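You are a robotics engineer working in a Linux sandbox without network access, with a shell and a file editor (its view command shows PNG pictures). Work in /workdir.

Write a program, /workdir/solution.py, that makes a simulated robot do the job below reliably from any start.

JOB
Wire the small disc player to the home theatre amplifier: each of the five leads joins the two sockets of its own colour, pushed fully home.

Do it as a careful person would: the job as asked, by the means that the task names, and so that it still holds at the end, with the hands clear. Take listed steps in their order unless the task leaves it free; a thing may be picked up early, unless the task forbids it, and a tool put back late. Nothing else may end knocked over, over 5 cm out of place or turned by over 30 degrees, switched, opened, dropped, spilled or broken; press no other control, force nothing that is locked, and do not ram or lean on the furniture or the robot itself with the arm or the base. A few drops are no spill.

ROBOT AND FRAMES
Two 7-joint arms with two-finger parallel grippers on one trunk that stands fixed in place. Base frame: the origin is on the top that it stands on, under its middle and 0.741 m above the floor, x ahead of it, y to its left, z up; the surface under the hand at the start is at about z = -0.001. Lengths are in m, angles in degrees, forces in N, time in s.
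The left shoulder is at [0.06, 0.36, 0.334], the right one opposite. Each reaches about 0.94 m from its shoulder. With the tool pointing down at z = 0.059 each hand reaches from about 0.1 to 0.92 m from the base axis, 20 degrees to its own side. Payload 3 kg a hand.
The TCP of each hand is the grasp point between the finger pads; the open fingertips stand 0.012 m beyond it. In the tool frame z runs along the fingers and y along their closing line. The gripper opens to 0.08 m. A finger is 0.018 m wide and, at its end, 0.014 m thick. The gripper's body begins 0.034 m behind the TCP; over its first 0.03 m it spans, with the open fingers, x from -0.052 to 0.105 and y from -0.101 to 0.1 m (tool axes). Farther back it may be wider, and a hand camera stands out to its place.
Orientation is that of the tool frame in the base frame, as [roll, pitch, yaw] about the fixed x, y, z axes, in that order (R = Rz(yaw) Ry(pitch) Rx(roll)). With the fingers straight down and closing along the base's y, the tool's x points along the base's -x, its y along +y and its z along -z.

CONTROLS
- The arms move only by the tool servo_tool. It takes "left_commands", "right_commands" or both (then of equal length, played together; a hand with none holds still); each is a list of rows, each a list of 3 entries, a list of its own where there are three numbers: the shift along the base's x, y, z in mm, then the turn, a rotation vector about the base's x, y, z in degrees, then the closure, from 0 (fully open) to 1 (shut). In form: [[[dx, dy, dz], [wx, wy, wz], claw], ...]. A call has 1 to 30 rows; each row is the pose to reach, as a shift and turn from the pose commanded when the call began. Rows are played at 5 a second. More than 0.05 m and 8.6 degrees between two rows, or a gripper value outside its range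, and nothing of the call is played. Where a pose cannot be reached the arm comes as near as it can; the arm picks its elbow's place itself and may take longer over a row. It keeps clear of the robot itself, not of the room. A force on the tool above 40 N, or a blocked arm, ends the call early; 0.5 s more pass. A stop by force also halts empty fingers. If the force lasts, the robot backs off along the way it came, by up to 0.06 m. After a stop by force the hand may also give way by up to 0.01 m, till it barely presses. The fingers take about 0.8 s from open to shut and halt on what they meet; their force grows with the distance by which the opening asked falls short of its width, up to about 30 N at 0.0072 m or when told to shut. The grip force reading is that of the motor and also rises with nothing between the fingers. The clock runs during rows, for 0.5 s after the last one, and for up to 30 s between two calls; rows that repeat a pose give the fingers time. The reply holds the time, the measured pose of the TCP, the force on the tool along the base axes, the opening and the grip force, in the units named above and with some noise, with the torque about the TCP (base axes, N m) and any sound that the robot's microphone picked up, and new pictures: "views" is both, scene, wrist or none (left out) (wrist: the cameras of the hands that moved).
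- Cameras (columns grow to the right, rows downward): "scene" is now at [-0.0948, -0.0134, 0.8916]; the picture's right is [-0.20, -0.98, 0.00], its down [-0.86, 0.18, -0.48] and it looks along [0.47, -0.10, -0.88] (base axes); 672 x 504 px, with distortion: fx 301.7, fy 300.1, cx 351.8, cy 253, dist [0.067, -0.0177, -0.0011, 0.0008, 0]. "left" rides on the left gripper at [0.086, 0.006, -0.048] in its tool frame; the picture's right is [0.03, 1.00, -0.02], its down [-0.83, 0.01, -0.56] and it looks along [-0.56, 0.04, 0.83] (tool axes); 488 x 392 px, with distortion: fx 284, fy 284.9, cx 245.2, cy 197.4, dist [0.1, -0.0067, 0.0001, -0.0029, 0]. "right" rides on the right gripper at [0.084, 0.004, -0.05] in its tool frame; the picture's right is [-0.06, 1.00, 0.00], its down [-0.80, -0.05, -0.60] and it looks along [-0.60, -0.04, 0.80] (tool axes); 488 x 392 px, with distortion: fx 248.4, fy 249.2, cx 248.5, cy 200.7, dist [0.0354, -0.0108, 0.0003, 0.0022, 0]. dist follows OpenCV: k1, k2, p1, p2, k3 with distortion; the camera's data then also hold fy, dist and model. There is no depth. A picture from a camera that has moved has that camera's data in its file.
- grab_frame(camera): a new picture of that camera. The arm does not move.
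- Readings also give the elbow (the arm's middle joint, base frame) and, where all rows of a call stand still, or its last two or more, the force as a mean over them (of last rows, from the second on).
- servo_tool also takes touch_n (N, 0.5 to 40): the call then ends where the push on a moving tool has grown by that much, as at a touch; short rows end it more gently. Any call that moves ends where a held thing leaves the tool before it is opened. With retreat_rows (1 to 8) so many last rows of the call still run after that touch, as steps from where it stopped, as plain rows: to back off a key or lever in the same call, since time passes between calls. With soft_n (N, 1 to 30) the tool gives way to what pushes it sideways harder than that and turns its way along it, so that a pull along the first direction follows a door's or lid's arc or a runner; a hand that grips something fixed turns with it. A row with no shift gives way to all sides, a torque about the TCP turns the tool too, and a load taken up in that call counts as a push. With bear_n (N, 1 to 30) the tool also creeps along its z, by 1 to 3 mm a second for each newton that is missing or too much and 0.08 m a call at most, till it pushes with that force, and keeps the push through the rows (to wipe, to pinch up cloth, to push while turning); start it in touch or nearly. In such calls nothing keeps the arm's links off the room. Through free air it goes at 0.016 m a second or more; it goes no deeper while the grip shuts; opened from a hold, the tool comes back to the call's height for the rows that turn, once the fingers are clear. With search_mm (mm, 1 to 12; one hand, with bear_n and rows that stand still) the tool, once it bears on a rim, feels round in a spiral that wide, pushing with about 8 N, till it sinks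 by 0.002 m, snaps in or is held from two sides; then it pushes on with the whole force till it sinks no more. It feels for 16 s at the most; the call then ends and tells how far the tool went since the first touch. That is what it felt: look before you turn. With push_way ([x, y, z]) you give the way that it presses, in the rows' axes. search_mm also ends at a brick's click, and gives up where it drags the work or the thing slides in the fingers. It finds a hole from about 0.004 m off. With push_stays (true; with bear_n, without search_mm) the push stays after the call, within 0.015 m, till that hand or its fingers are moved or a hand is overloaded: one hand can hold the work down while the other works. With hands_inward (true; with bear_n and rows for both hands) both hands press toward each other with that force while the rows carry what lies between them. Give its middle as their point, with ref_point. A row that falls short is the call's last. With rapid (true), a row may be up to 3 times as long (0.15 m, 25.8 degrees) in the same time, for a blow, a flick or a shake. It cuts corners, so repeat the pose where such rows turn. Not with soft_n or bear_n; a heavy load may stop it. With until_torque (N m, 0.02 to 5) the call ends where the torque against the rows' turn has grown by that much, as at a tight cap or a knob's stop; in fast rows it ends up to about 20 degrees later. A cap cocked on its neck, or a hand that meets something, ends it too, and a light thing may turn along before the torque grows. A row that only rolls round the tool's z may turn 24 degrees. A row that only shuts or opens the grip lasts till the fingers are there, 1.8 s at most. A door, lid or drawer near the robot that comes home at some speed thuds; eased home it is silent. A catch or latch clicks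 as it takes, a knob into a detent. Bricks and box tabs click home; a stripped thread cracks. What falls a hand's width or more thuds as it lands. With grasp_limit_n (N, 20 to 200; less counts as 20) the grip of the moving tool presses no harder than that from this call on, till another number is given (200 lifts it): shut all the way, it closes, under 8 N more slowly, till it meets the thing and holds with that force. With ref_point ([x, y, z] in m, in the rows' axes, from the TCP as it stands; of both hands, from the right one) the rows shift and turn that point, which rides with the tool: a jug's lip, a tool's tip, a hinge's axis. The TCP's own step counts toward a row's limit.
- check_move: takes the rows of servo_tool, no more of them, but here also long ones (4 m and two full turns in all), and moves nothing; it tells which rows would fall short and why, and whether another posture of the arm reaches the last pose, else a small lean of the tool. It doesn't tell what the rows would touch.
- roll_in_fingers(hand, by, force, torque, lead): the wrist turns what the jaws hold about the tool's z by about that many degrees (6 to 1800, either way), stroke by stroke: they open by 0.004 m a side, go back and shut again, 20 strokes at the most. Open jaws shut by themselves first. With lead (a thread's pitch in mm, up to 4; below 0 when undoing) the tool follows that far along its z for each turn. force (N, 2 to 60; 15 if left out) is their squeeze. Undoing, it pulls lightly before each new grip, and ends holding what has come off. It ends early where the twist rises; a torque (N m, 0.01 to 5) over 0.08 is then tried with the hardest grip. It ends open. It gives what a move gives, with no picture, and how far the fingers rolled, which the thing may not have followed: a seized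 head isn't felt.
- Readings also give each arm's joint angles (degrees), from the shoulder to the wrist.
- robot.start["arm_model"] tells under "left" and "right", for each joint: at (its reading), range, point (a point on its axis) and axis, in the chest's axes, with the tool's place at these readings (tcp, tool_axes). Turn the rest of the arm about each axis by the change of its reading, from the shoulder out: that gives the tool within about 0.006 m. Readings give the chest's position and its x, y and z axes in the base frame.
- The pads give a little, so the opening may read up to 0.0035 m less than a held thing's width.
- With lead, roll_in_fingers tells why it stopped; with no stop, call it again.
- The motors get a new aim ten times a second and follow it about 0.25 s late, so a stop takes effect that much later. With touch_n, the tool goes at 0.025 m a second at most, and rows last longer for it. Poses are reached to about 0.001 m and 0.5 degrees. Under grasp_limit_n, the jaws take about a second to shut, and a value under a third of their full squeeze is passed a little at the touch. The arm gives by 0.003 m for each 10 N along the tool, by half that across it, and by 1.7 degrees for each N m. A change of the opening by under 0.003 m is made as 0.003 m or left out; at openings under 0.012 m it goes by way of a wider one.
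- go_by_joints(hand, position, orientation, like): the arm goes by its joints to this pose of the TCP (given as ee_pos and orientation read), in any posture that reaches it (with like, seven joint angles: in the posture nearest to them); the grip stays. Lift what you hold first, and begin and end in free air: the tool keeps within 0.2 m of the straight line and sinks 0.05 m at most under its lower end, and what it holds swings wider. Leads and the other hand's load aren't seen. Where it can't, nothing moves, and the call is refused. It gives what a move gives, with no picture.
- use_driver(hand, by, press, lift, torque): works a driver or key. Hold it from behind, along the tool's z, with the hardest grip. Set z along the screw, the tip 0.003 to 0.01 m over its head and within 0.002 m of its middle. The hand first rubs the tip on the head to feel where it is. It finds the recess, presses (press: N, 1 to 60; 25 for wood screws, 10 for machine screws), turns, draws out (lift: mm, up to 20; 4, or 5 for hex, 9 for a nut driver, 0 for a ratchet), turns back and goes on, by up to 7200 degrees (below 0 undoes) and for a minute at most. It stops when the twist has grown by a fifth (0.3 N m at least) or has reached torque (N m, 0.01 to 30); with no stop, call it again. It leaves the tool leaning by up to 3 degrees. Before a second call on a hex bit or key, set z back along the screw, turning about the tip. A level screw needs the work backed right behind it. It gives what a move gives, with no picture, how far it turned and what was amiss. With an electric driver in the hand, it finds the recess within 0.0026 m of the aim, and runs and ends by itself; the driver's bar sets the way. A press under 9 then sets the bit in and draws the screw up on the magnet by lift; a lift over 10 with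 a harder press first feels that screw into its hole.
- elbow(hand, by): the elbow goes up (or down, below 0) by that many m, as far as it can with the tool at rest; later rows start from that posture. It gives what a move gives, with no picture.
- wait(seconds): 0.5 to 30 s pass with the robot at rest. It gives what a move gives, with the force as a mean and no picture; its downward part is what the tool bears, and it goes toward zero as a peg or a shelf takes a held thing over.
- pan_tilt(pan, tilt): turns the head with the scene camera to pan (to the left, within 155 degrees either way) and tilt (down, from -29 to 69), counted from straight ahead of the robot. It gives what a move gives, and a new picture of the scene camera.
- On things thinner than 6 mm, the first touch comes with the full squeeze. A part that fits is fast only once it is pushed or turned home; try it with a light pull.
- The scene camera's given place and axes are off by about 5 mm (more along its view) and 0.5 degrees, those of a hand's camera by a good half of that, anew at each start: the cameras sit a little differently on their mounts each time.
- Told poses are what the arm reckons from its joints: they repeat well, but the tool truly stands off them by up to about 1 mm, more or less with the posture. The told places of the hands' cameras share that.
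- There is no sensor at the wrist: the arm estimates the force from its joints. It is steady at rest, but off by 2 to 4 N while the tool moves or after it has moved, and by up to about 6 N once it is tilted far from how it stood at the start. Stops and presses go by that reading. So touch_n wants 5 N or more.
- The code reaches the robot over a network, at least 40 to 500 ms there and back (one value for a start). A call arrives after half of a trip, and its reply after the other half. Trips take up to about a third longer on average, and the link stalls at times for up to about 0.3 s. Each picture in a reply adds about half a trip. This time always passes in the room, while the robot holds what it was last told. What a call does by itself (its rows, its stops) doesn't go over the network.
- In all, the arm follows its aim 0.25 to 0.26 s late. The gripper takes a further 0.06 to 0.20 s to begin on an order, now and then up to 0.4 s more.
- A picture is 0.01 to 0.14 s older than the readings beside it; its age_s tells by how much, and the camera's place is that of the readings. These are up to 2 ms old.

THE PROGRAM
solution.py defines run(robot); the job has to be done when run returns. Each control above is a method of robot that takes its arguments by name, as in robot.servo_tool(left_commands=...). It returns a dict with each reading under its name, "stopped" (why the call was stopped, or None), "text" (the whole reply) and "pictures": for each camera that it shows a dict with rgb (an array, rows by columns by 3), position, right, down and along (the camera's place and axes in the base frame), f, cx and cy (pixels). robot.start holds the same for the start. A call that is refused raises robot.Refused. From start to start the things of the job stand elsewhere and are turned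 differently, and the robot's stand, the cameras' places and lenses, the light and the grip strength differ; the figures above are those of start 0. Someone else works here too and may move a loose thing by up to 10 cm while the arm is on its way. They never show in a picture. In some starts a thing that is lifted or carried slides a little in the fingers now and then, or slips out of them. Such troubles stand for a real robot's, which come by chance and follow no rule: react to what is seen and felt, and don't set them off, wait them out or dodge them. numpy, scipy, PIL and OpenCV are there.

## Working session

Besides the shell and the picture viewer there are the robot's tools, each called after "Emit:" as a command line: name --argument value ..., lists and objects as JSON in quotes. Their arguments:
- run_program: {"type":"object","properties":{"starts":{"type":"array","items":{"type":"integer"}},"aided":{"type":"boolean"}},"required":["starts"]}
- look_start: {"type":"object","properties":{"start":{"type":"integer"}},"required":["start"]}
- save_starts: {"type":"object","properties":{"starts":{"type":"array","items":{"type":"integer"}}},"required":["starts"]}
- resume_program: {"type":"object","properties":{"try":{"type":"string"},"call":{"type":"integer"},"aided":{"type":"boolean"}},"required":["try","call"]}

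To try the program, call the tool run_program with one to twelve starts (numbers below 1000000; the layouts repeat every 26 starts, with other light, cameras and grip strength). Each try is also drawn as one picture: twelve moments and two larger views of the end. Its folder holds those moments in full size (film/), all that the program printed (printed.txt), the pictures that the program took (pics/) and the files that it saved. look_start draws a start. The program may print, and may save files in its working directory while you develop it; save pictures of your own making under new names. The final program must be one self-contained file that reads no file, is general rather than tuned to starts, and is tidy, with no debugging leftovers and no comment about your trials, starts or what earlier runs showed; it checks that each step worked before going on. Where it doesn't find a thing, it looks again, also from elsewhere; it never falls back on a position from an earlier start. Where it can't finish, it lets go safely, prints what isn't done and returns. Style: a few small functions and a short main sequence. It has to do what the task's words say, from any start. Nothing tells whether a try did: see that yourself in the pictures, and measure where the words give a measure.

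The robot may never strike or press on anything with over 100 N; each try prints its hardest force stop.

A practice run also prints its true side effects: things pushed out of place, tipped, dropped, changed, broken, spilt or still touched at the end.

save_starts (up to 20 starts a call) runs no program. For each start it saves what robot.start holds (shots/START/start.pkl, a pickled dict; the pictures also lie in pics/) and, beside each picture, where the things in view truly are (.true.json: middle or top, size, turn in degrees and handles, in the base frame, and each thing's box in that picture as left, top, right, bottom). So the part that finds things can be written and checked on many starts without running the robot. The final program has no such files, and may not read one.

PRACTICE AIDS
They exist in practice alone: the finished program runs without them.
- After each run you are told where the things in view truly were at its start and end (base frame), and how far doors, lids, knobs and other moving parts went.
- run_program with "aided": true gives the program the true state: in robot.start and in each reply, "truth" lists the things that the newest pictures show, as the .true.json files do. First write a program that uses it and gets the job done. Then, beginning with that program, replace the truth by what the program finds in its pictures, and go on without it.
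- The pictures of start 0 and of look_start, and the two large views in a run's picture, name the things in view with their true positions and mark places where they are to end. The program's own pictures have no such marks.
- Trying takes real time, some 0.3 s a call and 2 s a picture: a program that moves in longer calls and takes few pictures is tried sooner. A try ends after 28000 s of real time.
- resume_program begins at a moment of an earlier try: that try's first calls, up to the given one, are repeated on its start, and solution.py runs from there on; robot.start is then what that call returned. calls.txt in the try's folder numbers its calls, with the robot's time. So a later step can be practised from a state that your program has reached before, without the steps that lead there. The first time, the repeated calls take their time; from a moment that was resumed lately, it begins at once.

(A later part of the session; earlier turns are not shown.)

View /workdir/dev/m.png

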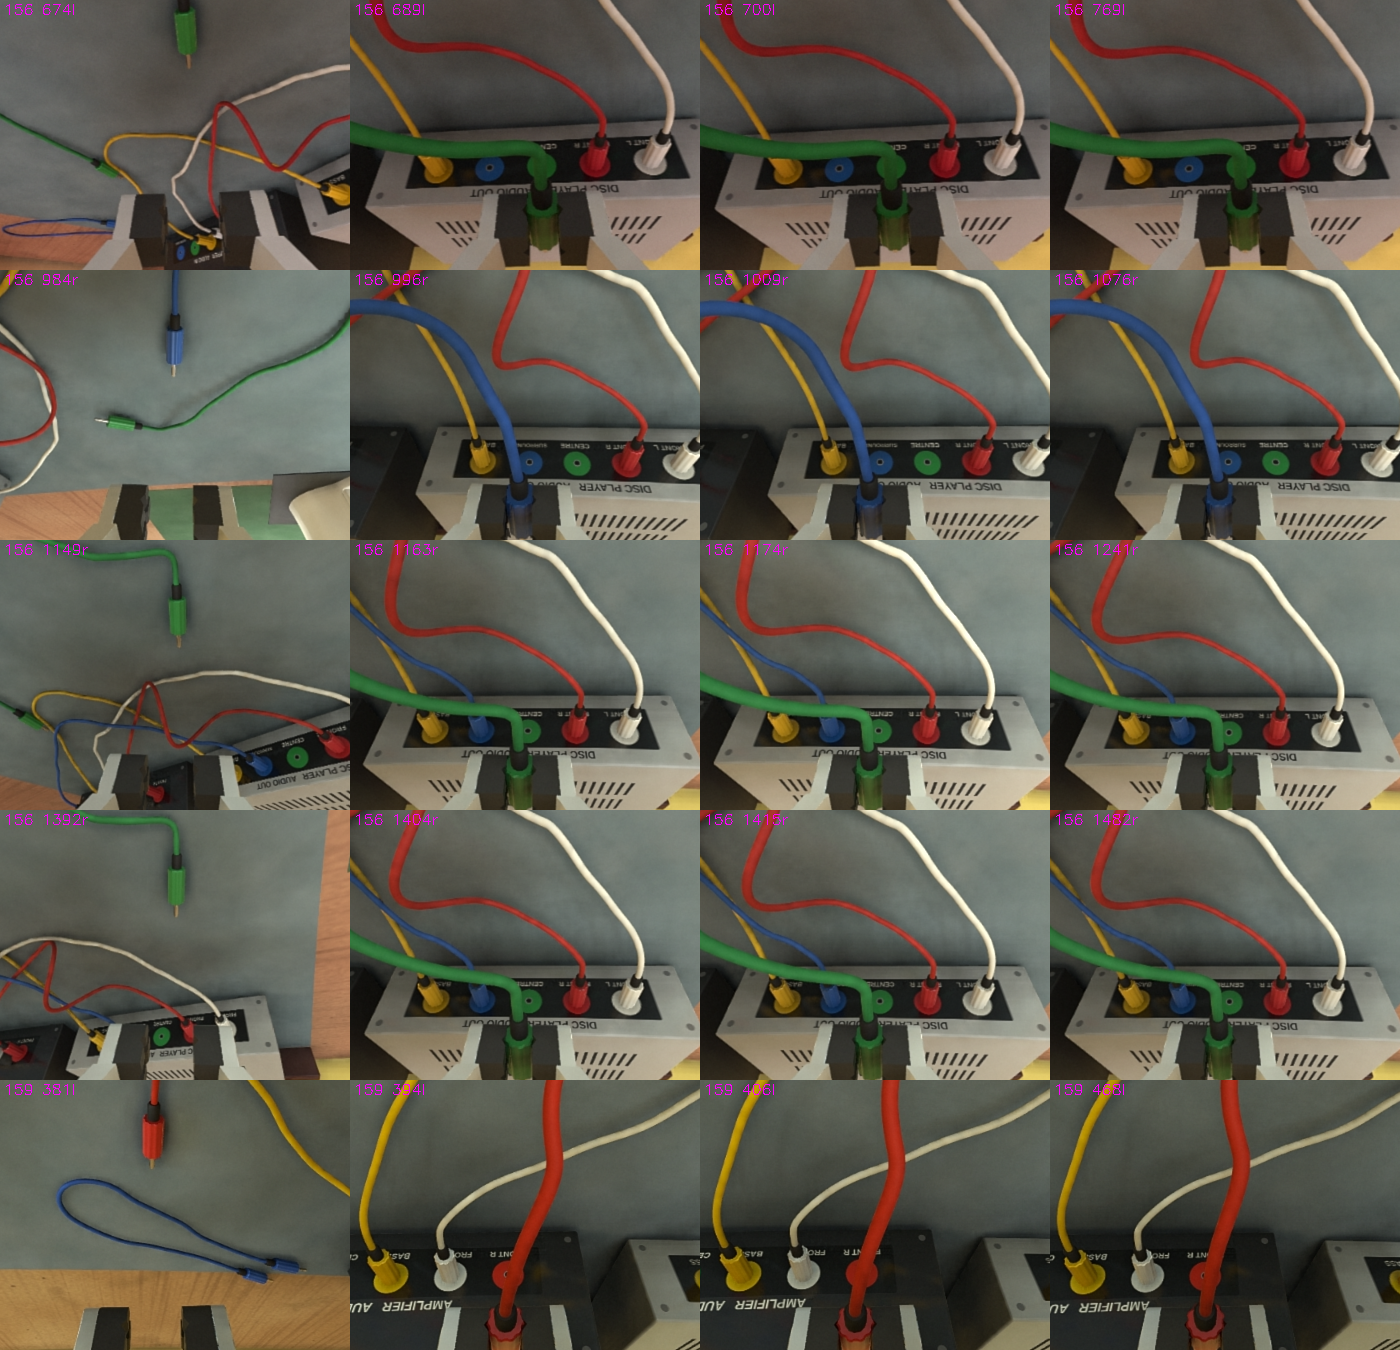

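```bash
cd /workdir && md5sum solution.py dev/final_052.py && wc -l solution.py && ls dev/src && ls -d runs/* 2>/dev/null | tail -15; ls
```

```text
2c34e546a76328f8d99d6f7998010091  solution.py
2c34e546a76328f8d99d6f7998010091  dev/final_052.py
1235 solution.py
a_head.py
b_panel.py
c_arm.py
d_plugs.py
e_bench.py
f_plan.py
g_handle.py
h_main.py
runs/051_start150
runs/051_start152
runs/051_start153
runs/052_start154
runs/052_start155
runs/052_start156
runs/052_start157
runs/052_start159
runs/052_start160
runs/052_start163
runs/052_start165
runs/052_start167
runs/052_start169
runs/052_start171
runs/052_start177
dev
pics
runs
shots
solution.py
start0
```

```bash
cd /workdir && sed -n 1,420p solution.py
```

```text
"""Wire the disc player to the amplifier: five leads, each between the two sockets of its colour.

The head camera spots the two rows of sockets, and a hand's camera measures them. Then, step by step,
both hands look over the bench and one end of a lead is dealt with. A plug that lies free is picked up,
guided into its socket, pushed till it snaps in and checked to sit flush. A plug that is hemmed in,
hidden or out of reach is first drawn to a free place by its cable. Last, all ten plugs are inspected.

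Lengths are in m, angles in degrees, forces in N. A heading is a direction on the bench.
"""
import itertools
from dataclasses import dataclass, field

import cv2
import numpy as np
from scipy import ndimage
from scipy.optimize import linear_sum_assignment
from scipy.spatial import cKDTree
from scipy.spatial.transform import Rotation

COLOURS = ("red", "green", "blue", "yellow", "white")
TYPICAL_TINT = np.array([1.0, 0.55, 0.5, 1.1, 0.6])
CABLE_TINT = np.array([0.95, 0.55, 0.47, 0.82, 0.6])
UP = np.array([0.0, 0.0, 1.0])

# A plug, along its axis from the middle of its coloured body.
BODY_HALF, PIN_END = 0.013, 0.026
BOOT_END, BOOT_RADIUS = -0.022, 0.0034
CABLE_RADIUS, CABLE_LENGTH = 0.0018, 0.47
AXIS_HEIGHT, ENTERED, FLUSH = 0.0053, 0.003, 0.003
# A plug whose cable holds its tail up sits off its usual place in the fingers, by this times the sine of its dip.
DIP_SHIFT = np.array([-0.014, 0.0, BODY_HALF])

# A box, roughly; the spacing and height of its sockets are measured.
SOCKET_PITCH, HEIGHT_PER_PITCH, DISC_PER_PITCH = 0.038, 1.052, 0.277
SOCKET_HEIGHT = HEIGHT_PER_PITCH * SOCKET_PITCH
BOX_HALF_WIDTH, BOX_DEPTH, BOX_HEIGHT = 0.135, 0.19, 0.10

# The robot. Leaning ahead keeps the hand's body off the boxes and its camera off the bench.
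SHOULDER, WRIST_MIDDLE, WIDE_OPEN, SPREAD = np.array([0.06, 0.36, 0.334]), -45.0, 0.08, 0.076
CARRY_HEIGHT, TRAVEL_HEIGHT, LOOKOUT_HEIGHT = 0.115, 0.125, 0.26
LEAN, GRIP_BACK = 14.0, 0.0045
PROBES = 0.0017 * np.array([(0, 0), (0, 1), (0, -1), (1, 0), (-1, 0), (0, 2), (1, 1), (-1, 1)])
GIVE = 0.0003  # how far the arm yields for each newton
MOST_STEPS = 60


class Setback(Exception):
    """A step did not work out; the hand is made free and the bench is looked at anew."""


# ---------------------------------------------------------------- geometry

def along(heading):
    angle = np.radians(heading)
    return np.stack([np.cos(angle), np.sin(angle), np.zeros_like(angle)], axis=-1)


def leftward(heading):
    return along(heading + 90.0)


def heading_of(vector):
    return np.degrees(np.arctan2(vector[..., 1], vector[..., 0]))


def wrapped(angle):
    return (angle + 180.0) % 360.0 - 180.0


def length(vector):
    return np.linalg.norm(vector, axis=-1)


def lattice(*axes):
    """All combinations of the given values, one per row."""
    return np.array(list(itertools.product(*axes)), dtype=float)


def arc(first, last, count):
    """Points on an upright unit circle as (ahead, left, up), counted from its left over its top."""
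    return np.roll(along(np.linspace(first, last, count)), 1, axis=-1)


def placed(points, origin, heading):
    """Points given as (ahead, left, up) from one or many places and headings, in the base frame."""
    heading = np.asarray(heading, dtype=float)[..., None]
    return (np.asarray(origin)[..., None, :] + points[..., :1] * along(heading)
            + points[..., 1:2] * leftward(heading) + points[..., 2:] * UP)


def tool_rotation(heading, lean, bank=0.0):
    """Fingers down with the hand's camera behind them, leaning ahead by `lean`, the left one raised by `bank`."""
    return Rotation.from_euler("yxz", [180.0 - lean, bank, heading], degrees=True)


def climb(score, guesses, steps, halvings=5):
    """The parameters with the highest score near the best of the guesses, and that score."""
    guesses = np.atleast_2d(guesses)
    best = guesses[np.argmax(score(guesses))]
    moves = lattice(*[(0, -step, step) if step else (0,) for step in steps])
    for _ in range(12 * halvings):
        scores = score(best + moves)
        best = best + moves[np.argmax(scores)]
        if np.argmax(scores) == 0:
            moves, halvings = moves / 2, halvings - 1
            if halvings == 0:
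                break
    return best, float(scores.max())


# ---------------------------------------------------------------- pictures

class View:
    """A picture and the place it was taken from."""

    def __init__(self, picture, correction=0.0):
        self.origin = np.asarray(picture["position"]) + correction
        self.axes = np.array([picture["right"], picture["down"], picture["along"]]).T
        self.focal = picture["f"], picture.get("fy", picture["f"])
        self.centre = picture["cx"], picture["cy"]
        self.distortion = picture.get("dist", np.zeros(5))
        self.rgb = cv2.GaussianBlur(np.asarray(picture["rgb"], dtype=np.float32), (0, 0), 0.6)

    def pixels(self, points):
        local = ((points - self.origin) @ self.axes).astype(np.float32)
        depth = np.maximum(local[..., 2], 1e-3)
        x, y = np.clip(local[..., 0] / depth, -1.6, 1.6), np.clip(local[..., 1] / depth, -1.3, 1.3)
        k1, k2, p1, p2, k3 = map(float, self.distortion)
        r2 = x * x + y * y
        gain = 1 + r2 * (k1 + r2 * (k2 + r2 * k3))
        column = self.focal[0] * (x * gain + 2 * p1 * x * y + p2 * (r2 + 2 * x * x)) + self.centre[0]
        row = self.focal[1] * (y * gain + 2 * p2 * x * y + p1 * (r2 + 2 * y * y)) + self.centre[1]
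        return column, row

    def colour(self, points):
        """The colour seen toward each point; not a number where it is out of the picture."""
        column, row = (np.float32(part).reshape(-1, points.shape[-2]) for part in self.pixels(points))
        seen = cv2.remap(self.rgb, column, row, cv2.INTER_LINEAR, borderValue=(np.nan,) * 3)
        return seen.reshape(points.shape)

    def brightness(self, points):
        return self.colour(points).max(axis=-1)

    def blank(self, corners):
        """Strike out the part of the picture that a convex body covers."""
        outline = cv2.convexHull(np.stack(self.pixels(corners), axis=-1).astype(np.int32))
        cv2.fillConvexPoly(self.rgb, outline, (np.nan,) * 3)


def tints(rgb):
    """How red, green, blue, yellow and white each colour is, on a logarithmic scale."""
    r, g, b = np.moveaxis(np.log(rgb + 10.0), -1, 0)
    return np.stack([r - np.maximum(g, b), g - np.maximum(r, b), b - np.maximum(r, g),
                     np.minimum(r, g) - b, np.minimum(np.minimum(r, g), b)], axis=-1)


def hue(rgb):
    """The index in COLOURS that each colour is most like; all greys count as white."""
    strengths = tints(np.nan_to_num(rgb)) / TYPICAL_TINT
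    strengths[..., 4] = 0.4
    return np.argmax(strengths, axis=-1)


def contrast(bright, dark):
    """A score for each stretch of an edge, in which no single strong stretch prevails."""
    step = np.nan_to_num(bright - dark) / 40.0
    return np.sign(step) * np.log1p(np.abs(step))


def camera_offset(view, arm):
    """How far the camera sits from its told place (tool axes), by the black pads on the white fingers."""
    position, rotation, half = arm.position, arm.rotation, arm.gap / 2
    side = [(0.009, half + 0.0100, z, 0, 1, 0) for z in np.linspace(-0.005, 0.009, 10)]
    top = [(x, half + 0.0088, -0.0055, 0, 0, -1) for x in np.linspace(-0.005, 0.008, 10)]
    outline = np.array(side + top)
    outline = np.vstack([outline, outline * (1, -1, 1, 1, -1, 1)])
    edge, outward = position + rotation.apply(outline[:, :3]), rotation.apply(outline[:, 3:])

    def score(offsets, reach):
        points = edge - rotation.apply(offsets)[:, None]
        return contrast(view.brightness(points + reach * outward),
                        view.brightness(points - reach * outward)).mean(axis=1)

    span = np.linspace(-0.0075, 0.0075, 11)
    offset, _ = climb(lambda o: score(o, 0.0015), lattice(span, span, span), [0.001] * 3, 2)
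    return climb(lambda o: score(o, 0.0004), offset + lattice(*[span / 5] * 3), [0.0003] * 3, 4)[0]


# ---------------------------------------------------------------- socket panels

@dataclass
class Panel:
    """The row of five sockets on a box: its middle socket and the heading into the box."""
    middle: np.ndarray
    heading: float
    pitch: float = SOCKET_PITCH
    colours: tuple = ()
    filled: set = field(default_factory=set)
    home: set = field(default_factory=set)

    @property
    def oversize(self):
        """By what share this set of things is larger than usual."""
        return self.pitch / SOCKET_PITCH - 1

    def socket(self, colour):
        return self.middle + leftward(self.heading) * self.pitch * (2 - self.colours.index(colour))


def spot_panels(view):
    """The rows of five coloured spots on black in a view from afar, the left one first."""
    cell = 0.003
    x, y = np.meshgrid(np.arange(0.1, 0.9, cell), np.arange(-0.7, 0.7, cell))
    ground = np.stack([x, y, np.full_like(x, SOCKET_HEIGHT - 0.004)], axis=-1)
    level = np.log(np.nan_to_num(view.brightness(ground), nan=255.0) + 10)
    spots = level - ndimage.grey_opening(level, size=13)
    peaks = (spots == ndimage.maximum_filter(spots, size=7)) & (spots > 0.2)
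    candidates = ground[peaks][np.argsort(-spots[peaks])[:120]]
    row = lattice([0], np.linspace(2.5, -2.5, 11), [0])

    def score(poses):
        rgb = view.colour(placed(row * poses[:, 4, None, None], poses[:, :3], poses[:, 3]))
        light, tint = np.log(rgb.max(axis=-1) + 10), tints(rgb[:, 1::2])[..., :4]
        rise = light[:, 1::2] - np.maximum(light[:, :-1:2], light[:, 2::2])
        variety = np.minimum(tint.max(axis=1) - np.median(tint, axis=1), 0.5).mean(axis=1)
        return np.nan_to_num(np.minimum(rise, 0.6).mean(axis=1) + rise.min(axis=1) / 2 + variety)

    poses = np.array([(*middle, heading, SOCKET_PITCH) for heading in np.arange(-75.0, 76.0, 3.0)
                      for middle in placed(row[1::2] * SOCKET_PITCH, candidates, heading).reshape(-1, 3)])
    panels = []
    while len(poses) and len(panels) < 2:
        fits = [climb(score, pose, [0.002, 0.002, 0, 1.5, 0.001], 3) for pose in poses[np.argsort(-score(poses))[:80]]]
        pose, quality = max(fits, key=lambda fit: fit[1])
        if quality < 0.6:
            break
        panels.append(Panel(pose[:3], pose[3]))
        poses = poses[length(poses[:, :3] - pose[:3]) > 0.2]
    return sorted(panels, key=lambda panel: -panel.middle @ leftward(panels[0].heading))


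def disc_scores(view, panel, poses, reach):
    """For each pose (middle, heading, pitch), how well each of the five discs shows; a plug hides the lower rim."""
    rim = np.tile(arc(0, 340, 18), (5, 1))
    centres = np.repeat(lattice([0], np.arange(2, -3, -1), [0]), 18, axis=0)
    edge = (centres + DISC_PER_PITCH * rim) * poses[:, 4, None, None]
    inner, outer = (view.colour(placed(edge + out * rim, poses[:, :3], poses[:, 3])).reshape(-1, 5, 18, 3)
                    for out in (-reach, reach))
    edges = contrast(inner.max(axis=-1), outer.max(axis=-1))
    scores = edges.mean(axis=2)
    for k, colour in enumerate(panel.colours):
        shown = slice(10 if colour in panel.filled else 18)
        coloured = (hue(inner[:, k, shown]) == COLOURS.index(colour)).mean(axis=1)
        scores[:, k] = edges[:, k, shown].mean(axis=1) * np.minimum(3 * coloured, 1)
    return scores


def fit_panel(panel, views, doubt, discs=3, shift_only=False):
    """Move a panel to where it shows, within `doubt` of its last place. Tells whether so many discs show."""
    def refine(guesses, reach, halvings):
        steps = np.array([1, 1, 0, 0, 0] if shift_only else [1, 1, 1, 700, 0.2 * (len(views) > 1)]) * reach / 2
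        return climb(lambda poses: sum(disc_scores(view, panel, poses, reach).mean(axis=1) for view in views),
                     guesses, steps, halvings)

    last, span = np.array([*panel.middle, panel.heading, panel.pitch]), np.arange(-doubt, doubt + 1e-6, 0.004)
    turn = 0 if shift_only else 4 * np.ceil(60 * doubt)
    rough = [refine(last + lattice(span, span, [0], [by], [0]), 0.003, 1)[0] for by in np.arange(-turn, turn + 1, 4)]
    fits = [refine(guess, 0.0015, 2) for guess in [last, *rough]]
    pose, _ = refine(max(fits, key=lambda fit: fit[1])[0], 0.0006, 4)
    shows = np.sum(disc_scores(views[0], panel, pose[None], 0.0015) > 0.25) >= discs
    if shows:
        panel.middle, panel.heading, panel.pitch = pose[:3], pose[3], pose[4]
    return shows


def socket_colours(panel, views):
    """The colours of the sockets from left to right."""
    ring = lattice([0], [-0.005, 0.005], [-0.005, 0.005])
    centres = placed(lattice([0], np.arange(2, -3, -1) * panel.pitch, [0]), panel.middle, panel.heading)
    tint = tints(np.nanmedian([view.colour(placed(ring, centres, panel.heading)) for view in views], axis=(0, 2)))
    return tuple(COLOURS[k] for k in linear_sum_assignment(np.nan_to_num(tint), maximize=True)[1])


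# ---------------------------------------------------------------- arms

class Arm:
    """One arm and its newest readings. Poses are a position, a heading and a lean."""

    def __init__(self, robot, side):
        self.robot, self.side, self.sign = robot, side, 1 if side == "left" else -1
        self.shoulder = SHOULDER * (1, self.sign, 1)
        self.opening, self.parked = WIDE_OPEN, False
        self.read(robot.start)
        self.camera_offset = camera_offset(View(robot.start["pictures"][side]), self)

    def read(self, reply):
        self.position, self.force, self.elbow, self.gap = (
            np.array(reply[f"{self.side}_{name}"]) for name in ("ee_pos", "wrist_force", "elbow", "finger_gap"))
        self.rotation = Rotation.from_euler("xyz", reply[f"{self.side}_orientation"], degrees=True)
        _, across, fingers = self.rotation.as_matrix().T
        self.heading = self.unwound(self.position, heading_of(across) - 90.0)
        self.lean, self.bank = np.degrees(np.arcsin([fingers @ along(self.heading), across[2]]))
        self.wrist_flipped = abs(reply[f"{self.side}_joint angles"][4]) > 90
        return reply

    @property
    def holding(self):
        return self.opening == 0 and self.gap > 0.0008

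    def wrist_turn(self, position, heading):
        """Roughly the angle of the last joint, within half a turn of the middle of its range."""
        turn = self.sign * (heading - heading_of(position - self.shoulder))
        return wrapped(turn - WRIST_MIDDLE) + WRIST_MIDDLE

    def unwound(self, position, heading):
        return heading_of(position - self.shoulder) + self.sign * self.wrist_turn(position, heading)

    def strain(self, position, heading):
        """How awkward a pose near the bench is for this arm; above 1 it is out of reach."""
        radius = length((position - 0.05 * along(heading) - self.shoulder)[..., :2])
        return np.maximum(np.abs(radius - 0.53) / 0.24, np.abs(self.wrist_turn(position, heading) - WRIST_MIDDLE) / 155)

    def move(self, position=None, heading=None, lean=None, bank=0.0, opening=None, step=0.04, hold=0, **guards):
        """Go straight to a pose; what is left out stays as it is. Gives the last reply."""
        self.opening, self.parked = self.opening if opening is None else opening, False
        turning = heading is not None
        goal = np.array([*(self.position if position is None else position), self.heading, self.lean, self.bank])
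        if turning:
            goal[3:] = self.unwound(goal[:3], heading), lean, bank
        while True:
            here = np.array([*self.position, self.heading, self.lean, self.bank])
            count = int(np.ceil(max(length((goal - here)[:3]) / step, length((goal - here)[3:]) / 7.0, 0.5)))
            rows = [[(1000 * (pose[:3] - self.position)).tolist(),
                     (turning * (tool_rotation(*pose[3:]) * self.rotation.inv()).as_rotvec(degrees=True)).tolist(),
                     1 - self.opening / WIDE_OPEN] for pose in np.linspace(here, goal, count + 1)[1:25]]
            commands = {f"{self.side}_commands": rows + rows[-1:] * hold}
            reply = self.read(self.robot.servo_tool(**commands, **guards))
            if reply["stopped"] or count == len(rows):
                return reply

    def reach(self, position, heading, lean, **options):
        """A move through free air, which has to arrive."""
        if self.move(position, heading, lean, **options)["stopped"] or length(position - self.position) > 0.012:
            raise Setback(f"the {self.side} hand did not get where it was sent")
        if abs((self.elbow - self.shoulder) @ leftward(heading_of(position - self.shoulder))) > 0.07:
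            self.read(self.robot.elbow(hand=self.side, by=0.2))

    def press(self, direction, distance, force, step=0.001):
        """Creep on till something pushes back with that force. Gives the replies."""
        start, replies = self.position, []
        for _ in range(8):
            left, spare = distance - (self.position - start) @ direction, force + min(self.force @ direction, 0.0)
            if replies and (replies[-1]["stopped"] or left < 0.002 or spare < 4):
                break
            goal = self.position + min(left, 23.5 * step) * direction
            replies.append(self.move(goal, step=step, touch_n=max(spare, 5.0)))
        return replies

    def swing(self, position, heading, lean):
        """A long way through free air, ending with the elbow up."""
        like = [-self.sign * heading_of(position - self.shoulder), 0, 0, 130, 0, 50, self.wrist_turn(position, heading)]
        orientation = tool_rotation(heading, lean).as_euler("xyz", degrees=True)
        self.parked = False
        try:
            reply = self.robot.go_by_joints(hand=self.side, position=position.tolist(),
                                            orientation=orientation.tolist(), like=np.array(like).tolist())
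        except self.robot.Refused:
            return self.reach(position, heading, lean)
        if self.read(reply)["stopped"]:
            raise Setback(f"the {self.side} arm was stopped on its way")

    def park(self, toward):
        """Hold the hand level: above the other arm's wrist, below any shelf."""
        bearing = heading_of(toward - self.shoulder)
        if not self.parked:
            self.swing(self.shoulder + 0.53 * along(bearing) + 0.25 * UP, bearing, 75.0)
        self.parked = True

    def look(self, past_fingers=True):
        """A picture taken at rest; as a rule with the fingers struck out."""
        self.move()
        picture = self.robot.grab_frame(camera=self.side)["pictures"][self.side]
        view = View(picture, self.rotation.apply(self.camera_offset))
        finger = lattice([-0.012, 0.012], [self.gap / 2 - 0.002, self.gap / 2 + 0.017], [-0.034, 0.014])
        finger[2::4, 1] += 0.017
        for side in (-1, 1) * past_fingers:
            view.blank(self.position + self.rotation.apply(finger * (1, side, 1)))
        return view


# ---------------------------------------------------------------- loose plugs

@dataclass
class Plug:
    """A loose plug, how clearly it shows (0: not at all), and its cable's course from `hidden` behind its boot."""
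    colour: str
    middle: np.ndarray
    heading: float
    quality: float
    cable: np.ndarray = None
    hidden: float = 0.0

    def outline(self):
        body = lattice(np.linspace(-BODY_HALF, BODY_HALF, 9), [-0.005, 0.005], [0])
        axis = lattice(np.linspace(BOOT_END, PIN_END, 16), [0], [0])
        return placed(np.vstack([body, axis]), self.middle, self.heading)


class Chart:
    """A view redrawn from straight above, as how far each lead's colour stands out from the bench."""

    def __init__(self, view, centre, half_size, cell=0.001):
        self.view, self.corner, self.cell = view, centre - (half_size, half_size, 0), cell
        steps = np.arange(0, 2 * half_size, cell)
        self.ground = self.corner + np.stack(np.meshgrid(steps, steps, [0.0], indexing="ij"), axis=-1)[:, :, 0]
        rgb = view.colour(self.ground)
        self.seen = ~np.isnan(rgb[..., 0])
        coarse = rgb[::5, ::5]
        coarse = coarse[tuple(ndimage.distance_transform_edt(~self.seen[::5, ::5], return_indices=True)[1])]
        bench = cv2.resize(ndimage.median_filter(coarse, size=(11, 11, 1)), rgb.shape[:2])
        gain = np.log(rgb.max(axis=-1) + 10) - np.log(bench.max(axis=-1) + 10)
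```

```bash
cd /workdir && sed -n 420,820p solution.py
```

```text
        gain = np.log(rgb.max(axis=-1) + 10) - np.log(bench.max(axis=-1) + 10)
        tint, plain = tints(rgb), tints(bench)
        plain[..., 4] = np.maximum(plain[..., 4], np.log(0.75 * bench[..., 1] + 10))
        self.tint, excess = np.nan_to_num(tint), np.minimum(tint, tint - plain)
        excess[..., 4] -= np.maximum(tint[..., :4].max(axis=-1) - 0.2, 0)
        self.layers = np.nan_to_num(np.dstack([excess / TYPICAL_TINT, -gain / 0.7])).astype(np.float32)

    def at(self, layer, points):
        cells = np.moveaxis((points - self.corner)[..., :2] / self.cell, -1, 0)
        return ndimage.map_coordinates(layer, cells, order=1)

    def plug_scores(self, colour, poses):
        """How like a plug each pose (x, y, heading) looks: a coloured body, a black boot, then the cable."""
        tint, dark = self.layers[..., COLOURS.index(colour)], self.layers[..., 5]

        def mean(layer, ahead, aside):
            points = placed(lattice(ahead, aside, [0]) / 1000, poses * (1, 1, 0), poses[:, 2])
            return np.tanh(np.maximum(self.at(layer, points), 0)).mean(axis=1)

        body = np.minimum(mean(tint, [2, 5, 8, 11.5], [-4, -2, 2, 4]), mean(tint, [-2, -5, -8, -11.5], [-4, -2, 2, 4]))
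        around = mean(tint, [-11, -6, 0, 6, 11], [-7.5, 7.5]) + mean(tint, [-18, -15, 15, 18], [-4, 4])
        boot, cable = mean(dark, [-20.5, -18, -15.5], [-1.2, 1.2]), mean(tint, [-26, -29, -32], [0])
        return body - around / 2 + (np.minimum(boot, body) + np.minimum(cable, body)) / 2

    def plugs(self, colour):
        """The few most plug-like things of this colour."""
        thick = ndimage.uniform_filter(np.minimum(self.layers[..., COLOURS.index(colour)], 1), 11)[::3, ::3]
        places = self.ground[::3, ::3][thick > 0.25][np.argsort(-thick[thick > 0.25])[:500]]
        guesses = (places[:, None] * (1, 1, 0) + lattice([0], [0], np.arange(0, 360, 12))).reshape(-1, 3)
        scores, found = self.plug_scores(colour, guesses), []
        while len(found) < 4 and np.any(scores > 0.45):
            best = guesses[np.argmax(scores)]
            pose, quality = climb(lambda poses: self.plug_scores(colour, poses), best, [0.001, 0.001, 3], 3)
            found.append(Plug(colour, np.array([*pose[:2], self.corner[2]]), wrapped(pose[2]), quality))
            scores[length((guesses - best)[:, :2]) < 0.009] = 0
        return found

    def cables(self):
        """For each colour, points on the thin lines of that colour."""
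        tint, disc = self.tint / CABLE_TINT, cv2.getStructuringElement(cv2.MORPH_ELLIPSE, (9, 9))
        ridges = np.dstack([cv2.morphologyEx(tint[..., k], cv2.MORPH_TOPHAT, disc) for k in range(5)])
        ridges = np.minimum(ridges, self.layers[..., :5] + (0.2, 0.2, 0.3, 0.1, 0))[::2, ::2]
        ridges[..., 4] = np.minimum(ridges[..., 4], 0.36)
        strongest = np.where(ridges.max(axis=-1) > 0.35, ridges.argmax(axis=-1), -1)
        return {colour: self.ground[::2, ::2][strongest == k] for k, colour in enumerate(COLOURS)}

    def remoteness(self, points):
        """How far each point lies from below the camera; very far where the camera does not see it."""
        return length((points - self.view.origin)[:, :2]) + (self.at(np.float32(self.seen), points) < 0.5)


def follow(points, start, heading, span):
    """A course in centimetre steps along the cable that leaves this place, as far as its points go."""
    tree, turns = cKDTree(points[:, :2]), np.arange(-48.0, 49.0, 6.0)

    def nearness(places):
        return np.exp(-(tree.query(places[..., :2], k=3)[0].mean(axis=-1) / 0.003) ** 2)

    paths, headings, scores = start[None, None], np.array([heading]), np.zeros(1)
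    for _ in range(round(span / 0.01)):
        headings, paths = (headings[:, None] + turns).ravel(), np.repeat(paths, len(turns), axis=0)
        stretch = placed(lattice([0.005, 0.01], [0], [0]), paths[:, -1], headings)
        fresh = length(paths - stretch[:, -1:]).min(axis=1) > 0.006
        scores = (scores[:, None] - (turns / 60) ** 2).ravel() + fresh * nearness(stretch).mean(axis=1)
        best = np.argsort(-scores)[:150]
        paths, headings, scores = np.hstack([paths, stretch[:, -1:]])[best], headings[best], scores[best]
    return paths[0, :max(np.argmax(np.cumsum(nearness(paths[0]) - 0.35)) + 1, 4)]


def distinct(plugs, count):
    """The best few of these sightings that are convincing and not of the same plug."""
    kept = []
    for plug in sorted(plugs, key=lambda plug: -plug.quality):
        if plug.quality > 0.75 and not any(
                abs((plug.middle - other.middle) @ leftward(other.heading)) < 0.009
                and length(plug.middle - other.middle) < 0.02 for other in kept):
            kept.append(plug)
    return kept[:count]


# ---------------------------------------------------------------- the boxes

class Bench:
    """The two arms, and what is known of the two boxes and the top they stand on."""

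    def __init__(self, robot):
        self.robot = robot
        self.arms = [Arm(robot, "left"), Arm(robot, "right")]
        self.panels, self.top = [], 0.0
        self.plugs, self.cables = [], {}
        self.tried = {colour: [] for colour in COLOURS}

    @property
    def heading(self):
        return np.mean([panel.heading for panel in self.panels])

    def point(self, ahead, left, up):
        """A place counted from the top, midway between the two rows of sockets."""
        middle = np.mean([panel.middle for panel in self.panels], axis=0) * (1, 1, 0)
        return middle + ahead * along(self.heading) + left * leftward(self.heading) + (self.top + up) * UP

    def above(self, point, height):
        return np.array([point[0], point[1], self.top + height])

    def open_panels(self, colour):
        return [panel for panel in self.panels if colour not in panel.filled]

    def ends(self, colour):
        return [plug for plug in self.plugs if plug.colour == colour]

    def undone(self):
        return [colour for colour in COLOURS if sum(colour in panel.home for panel in self.panels) < 2]

    def left_of_middle(self, points):
        return (points - self.point(0, 0, 0)) @ leftward(self.heading)

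    def side(self, panel):
        return 1 if panel is self.panels[0] else -1

    def queue(self):
        """The leads yet to wire: a begun one, then those that will cover fewest loose plugs; a failing one waits."""
        def turn(colour):
            left, right = (self.left_of_middle(panel.socket(colour)) for panel in self.panels)
            others = np.array([self.left_of_middle(plug.middle) for plug in self.plugs if plug.colour != colour])
            covered = np.interp(np.minimum(left - others, others - right), [-0.03, 0.07], [0, 1]).sum()
            tries = len(self.tried[colour])
            return tries // 6, not tries and len(self.open_panels(colour)) == 2, covered

        return sorted(filter(self.open_panels, COLOURS), key=turn)

    def take_arm(self, arm):
        for other in self.arms:
            if other is not arm:
                other.park(self.point(0, 0.2 * other.sign, 0))
        return arm


def head_views(bench):
    """The head's view at the start, then more of them with the arms out of the way."""
    yield View(bench.robot.start["pictures"]["scene"])
    for pan, tilt in ((0, 60), (-25, 55), (25, 55), (0, 45)):
        for arm in bench.arms:
            arm.swing(arm.shoulder + (0.36, 0.0, 0.03), 0.0, 0.0)
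        yield View(bench.robot.pan_tilt(pan=pan, tilt=tilt)["pictures"]["scene"])


def measure_panel(bench, arm, panel):
    """Look at a row of sockets from two sides, for its place, spacing and colours. Tells whether all five show."""
    for _ in range(3):
        views, expected = [], panel.middle
        for side in (0.035, -0.035):
            place = expected - 0.085 * along(panel.heading) + side * leftward(panel.heading)
            arm.swing(bench.above(place, TRAVEL_HEIGHT), panel.heading, LEAN)
            views.append(arm.look())
        if not fit_panel(panel, views, 0.055):
            break
        if length(panel.middle - expected) < 0.025:
            panel.colours = socket_colours(panel, views)
            return fit_panel(panel, views, 0.004, discs=5)
    return False


def find_boxes(bench):
    """Spot both rows of sockets with the head camera, then measure them with the camera of one hand."""
    for view in head_views(bench):
        bench.panels = spot_panels(view)
        if len(bench.panels) < 2:
            continue
        raise_hands(bench)
        arm = bench.take_arm(min(bench.arms, key=lambda arm: max(
            arm.strain(panel.middle - 0.085 * along(panel.heading), panel.heading) for panel in bench.panels)))
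        if all(measure_panel(bench, arm, panel) for panel in bench.panels):
            bench.top = np.mean([panel.middle[2] - HEIGHT_PER_PITCH * panel.pitch for panel in bench.panels])
            return
    raise Setback("the two rows of sockets were not found")


def raise_hands(bench, ahead=-0.11, aside=0.16, lean=-25.0):
    """Each hand goes to look down on its own half of the bench."""
    for arm in sorted(bench.arms, key=lambda arm: arm.parked):
        if arm.wrist_flipped and arm.position[2] < bench.top + 0.2:  # it will swing wide, and can rise only leaning
            arm.move(bench.above(arm.position, 0.23), heading_of(arm.position - arm.shoulder), 40.0)
        arm.swing(bench.point(ahead, aside * arm.sign, LOOKOUT_HEIGHT), bench.heading, lean)


def chart_of(bench, view, centre, half_size):
    """What a view shows of the top, without the boxes and the plugs in them."""
    for panel in bench.panels:
        view.blank(placed(lattice([0, BOX_DEPTH], [-BOX_HALF_WIDTH, BOX_HALF_WIDTH], [-SOCKET_HEIGHT, 0.03]),
                          panel.middle, panel.heading))
        for colour in panel.filled:
            view.blank(placed(lattice([-0.028, 0], *[[-0.008, 0.008]] * 2), panel.socket(colour), panel.heading))
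    return Chart(view, bench.above(centre, AXIS_HEIGHT), half_size)


def cable_points(bench, charts):
    """Where each cable runs, by the camera that is nearest; close to a socket it hangs in the air."""
    parts = {colour: [] for colour in COLOURS}
    for chart in charts:
        for colour, points in chart.cables().items():
            points = points[chart.remoteness(points) < np.min([c.remoteness(points) for c in charts], axis=0) + 0.02]
            for panel in bench.panels:
                if colour in panel.filled:
                    away, rays = length(points - panel.socket(colour)), chart.view.origin - points
                    rise = np.interp(away, [0.06, 0.17], [SOCKET_HEIGHT - AXIS_HEIGHT, 0])
                    points = points + rays * (rise / rays[:, 2])[:, None]
            parts[colour].append(points)
    return {colour: np.vstack(parts[colour]) for colour in COLOURS}


def whole_course(points, start, heading):
    """A cable's course from one end; where that is lost at a kink, it is taken up again beyond."""
    course = follow(points, start, heading, CABLE_LENGTH - 0.06)
    rest = points[cKDTree(course[:, :2]).query(points[:, :2])[0] > 0.012]
    onsets = rest[length(rest - course[-1]) < 0.045] * (1, 1, 0) + start * UP
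    if len(course) > 30 or not len(onsets):
        return course
    sequel = max((follow(rest, onset, heading_of(onset - course[-1]), CABLE_LENGTH - 0.08 - 0.01 * len(course))
                  for onset in onsets[::len(onsets) // 8 + 1]), key=len)
    return np.vstack([course, sequel]) if len(sequel) > 6 else course


def far_end(bench, colour, start, heading):
    """The end that a lead's cable leads to from this place, even if its plug is hidden.

    The course from a plug that shows at that end is cut short where it has strayed onto the near half.
    """
    start = min(bench.cables[colour], key=lambda point: length((point - start)[:2]), default=start)
    course = whole_course(bench.cables[colour], bench.above(start, AXIS_HEIGHT), heading)
    for plug in bench.ends(colour) if len(bench.open_panels(colour)) == 1 else []:
        strayed = [k for k in range(6, len(plug.cable)) if length(course[:32 - k] - plug.cable[k]).min() < 0.008]
        plug.cable = plug.cable[:min(strayed, default=None)]
    heading, hidden = heading_of(course[-1] - course[-3]), CABLE_LENGTH - 0.02 - 0.01 * len(course)
    loose_part = course[::-1][:max(len(course) - 17, 2)]
    return Plug(colour, course[-1] - BOOT_END * along(heading), heading, 0.0, loose_part, hidden)


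def trace_lead(bench, colour):
    """Follow a lead's cable from each end that is known, and add the end that this brings to light."""
    ends, plugged = bench.ends(colour), [panel for panel in bench.panels if colour in panel.filled]
    for plug in ends:
        boot = plug.middle + BOOT_END * along(plug.heading)
        plug.cable = follow(bench.cables[colour], boot, plug.heading + 180, 0.25)
    if plugged:
        boot = plugged[0].socket(colour) + (BOOT_END - BODY_HALF) * along(plugged[0].heading)
        bench.plugs.append(far_end(bench, colour, boot, plugged[0].heading + 180))
    elif len(ends) == 1:
        other = far_end(bench, colour, ends[0].cable[0], ends[0].heading + 180)
        bench.plugs += [other] * (other.hidden < 0.13)
    elif not ends and len(bench.cables[colour]):
        inner = bench.cables[colour][len(bench.cables[colour]) // 2]
        tip = min((far_end(bench, colour, inner, way) for way in range(0, 360, 60)), key=lambda end: end.hidden)
        bench.plugs.append(far_end(bench, colour, tip.cable[0], tip.heading + 180))


def survey(bench):
    """Find the boxes, the cables and the loose plugs; from further places too if the next lead lacks a plug."""
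    charts, sightings = [], {colour: [] for colour in bench.queue()}
    for ahead, aside, lean in ((-0.11, 0.16, -25.0), (-0.16, 0.16, -42.0), (-0.08, 0.24, -20.0)):
        raise_hands(bench, ahead, aside, lean)
        for arm, panel in zip(bench.arms, bench.panels):
            view = arm.look()
            if len(charts) < 2 and not fit_panel(panel, [view], 0.012):
                fit_panel(panel, [view], 0.11)
            charts.append(chart_of(bench, view, bench.point(-0.17, aside * arm.sign, 0), 0.3))
            for colour, seen in sightings.items():
                seen += charts[-1].plugs(colour)
        bench.plugs = [plug for colour, seen in sightings.items()
                       for plug in distinct(seen, len(bench.open_panels(colour)))]
        if all(len(bench.ends(colour)) == len(bench.open_panels(colour)) for colour in bench.queue()[:1]):
            break
    bench.cables = cable_points(bench, charts)
    for colour in sightings:
        trace_lead(bench, colour)


# ---------------------------------------------------------------- planning

# Points on the fingers, the body and the camera of a hand, in tool axes.
HAND = np.vstack([lattice([-0.009, 0.009], [-0.024, 0, 0.024], [0.012, -0.01]),
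                  lattice([-0.032, 0.032], np.linspace(-0.1, 0.1, 11), [-0.034, -0.07, -0.11]),
                  lattice([-0.052, 0.07, 0.105], [-0.045, 0, 0.045], [-0.045, -0.08])])
FORBIDDEN = 100.0
MOST_SLACK = 0.18  # a longer tail than this does not lie down straight


@dataclass
class Grip:
    """Where an arm takes a lead: by the plug's body, or by the cable `slack` behind the plug's middle."""
    arm: Arm
    spot: np.ndarray
    heading: float
    slack: float = 0.0
    lean: float = LEAN
    opening: float = 0.018
    cost: float = 0.0
    about: float = 0.0  # 180 where the hand faces away from the plug
    skew: float = 0.0  # how far the hand is turned off the cable's course
    halfway: bool = False


def tip_drop(lean):
    """How far the fingertips reach below the grasp point."""
    return 0.012 * np.cos(np.radians(lean)) + 0.009 * np.sin(np.radians(lean))


def hand_room(bench, spots, headings, lean):
    """How far a hand that touches the top there stays from the boxes, their plugs and the robot's stand."""
    blocks = [(np.array([0.0, y, 0.0]), 0.0, (x, half, 1.0))
              for x, y, half in ((0.07, 0, 0.06), (0.16, SHOULDER[1], 0.11), (0.16, -SHOULDER[1], 0.11))]
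    for panel in bench.panels:
        blocks.append((panel.middle + BOX_DEPTH / 2 * along(panel.heading), panel.heading,
                       (BOX_DEPTH / 2, BOX_HALF_WIDTH, BOX_HEIGHT - SOCKET_HEIGHT)))
        blocks += [(panel.socket(colour), panel.heading, (0.04, 0.008, 0.006)) for colour in panel.filled]
    hand = placed(tool_rotation(0, lean).apply(HAND), spots * (1, 1, 0) + (bench.top + tip_drop(lean)) * UP, headings)
    return np.min([(np.abs((hand - centre) @ np.array([along(heading), leftward(heading), UP]).T) - half_size)
                   .max(axis=-1).min(axis=-1) for centre, heading, half_size in blocks], axis=0)


def clutter_around(bench, plug):
    """Everything on the bench but this plug and the first stretch of its cable, whose glints pass for white."""
    own = cKDTree(np.vstack([plug.outline(), *np.linspace(plug.cable[:-1], plug.cable[1:], 5)])[:, :2])
    cables = [points[own.query(points[:, :2])[0] > 0.0045] if colour in (plug.colour, "white") else points
              for colour, points in bench.cables.items()]
    others = [other.outline() for other in bench.plugs if other.quality and other is not plug]
    return cKDTree(np.vstack(cables + others)[:, :2])


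def finger_room(clutter, spots, headings, opening):
    """How far the open fingers stay from the clutter."""
    footprint = lattice(np.linspace(-0.008, 0.009, 7), np.linspace(-1, 1, 15) * (opening / 2 + 0.012), [0])
    return clutter.query(placed(footprint, spots, headings)[..., :2], distance_upper_bound=0.04)[0].min(axis=-1)


def curl(bench, panel, turn):
    """How near this turn of a plug that is bound for this box comes to putting a loop in its cable; 1 is too near."""
    return np.abs(bench.side(panel) * turn + 45) / 185


def carrying_strain(bench, arm, spots, headings, panel, colour):
    """How awkward it is for this arm to take a plug from there to its socket."""
    goal = panel.socket(colour) - 0.05 * along(panel.heading), panel.heading
    turn = arm.unwound(*goal) - arm.unwound(spots, headings)
    return np.maximum(np.maximum(arm.strain(spots, headings), arm.strain(*goal)), curl(bench, panel, turn))


def possible_grips(bench, plug, panel):
    """Ways to take this end. Cheapest is the plug's body if it lies free, then a free bit of cable near it."""
    clutter, tried, grips = clutter_around(bench, plug), bench.tried[plug.colour], []
    for arm in bench.arms:
        if plug.quality:
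            grips.append(Grip(arm, plug.middle - GRIP_BACK * along(plug.heading), plug.heading))
        for k, skew, about in itertools.product(range(2, len(plug.cable) - 1), (0, -25, 25, -50, 50), (0, 180)):
            heading = heading_of(plug.cable[k - 1] - plug.cable[k + 1]) + skew + about
            slack = plug.hidden + 0.01 * k - BOOT_END
            cost = np.interp(slack, [0, 0.13, 0.3], [1.8, 2.8, 6]) + abs(skew) / 50 + about / 150
            opening = 0.012 + 0.022 * np.tan(np.radians(abs(skew)))
            grips.append(Grip(arm, plug.cable[k], heading, slack, 0.0, opening, cost, about, skew))
    for grip in grips:
        room = finger_room(clutter, grip.spot, grip.heading, grip.opening)
        if grip.slack:
            strain = grip.arm.strain(grip.spot, grip.heading)
            grip.cost += np.interp(room, [0.002, 0.008], [0.8, 0]) + 0.5 * len(tried)
        else:
            strain = carrying_strain(bench, grip.arm, grip.spot, grip.heading, panel, plug.colour)
        grip.cost += (strain + 5 * (room < 0.0028) + 5 * sum(length(grip.spot - spot) < 0.015 for spot in tried)
                      + FORBIDDEN * (strain > 1 or hand_room(bench, grip.spot, grip.heading, grip.lean) < 0.005))
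    return [grip for grip in grips if grip.cost < FORBIDDEN]


def destination(bench, plug):
    """The box for this end. The left strand of a loose lead goes to the left box, so that no loop forms."""
    panels, ends = bench.open_panels(plug.colour), bench.ends(plug.colour)
    if len(panels) == 1:
        return panels[0]
    centre = np.median(np.vstack([bench.cables[plug.colour], plug.cable]), axis=0)
    weights = np.arange(min(16, *(len(end.cable) for end in ends))) ** 2
    own, other, *_ = [np.average(end.cable[:len(weights)], axis=0, weights=weights)
                      for end in sorted(ends, key=lambda end: end is not plug)] + [centre]
    onward = np.mean([end.middle for end in ends], axis=0) - centre if len(ends) == 2 else 0.0
    left = leftward(heading_of(onward + 0.05 * along(bench.heading)))
    return panels[0] if (own - other) @ left > 0 else panels[1]


def upset(bench, panel, colour, loose_end):
    """How badly a lead's loose end would be crossed, and how badly dragged, by plugging the other into this box."""
    way = panel.socket(colour) - loose_end
    apart = way @ leftward(bench.heading) * bench.side(panel)
    return np.interp(apart, [0.01, 0.07], [6, 0]), np.interp(length(way), [0.3, 0.36], [0, 5])


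def sweeps_over(end, other, panel):
    """Whether carrying one end to its box would draw its cable over the other end, from which it now lies apart."""
    goal = panel.socket(end.colour) - 0.04 * along(panel.heading)
    swept = np.float32([end.cable[-1][:2], end.middle[:2], goal[:2]])
    return (length(end.cable[:15, None] - other.cable[:15]).min() > 0.008
            and any(cv2.pointPolygonTest(swept, tuple(point[:2]), True) > 0.005 for point in other.cable[:8]))


def next_step(bench):
    """The plug to deal with next, its box and its grip; None if there is none.
```

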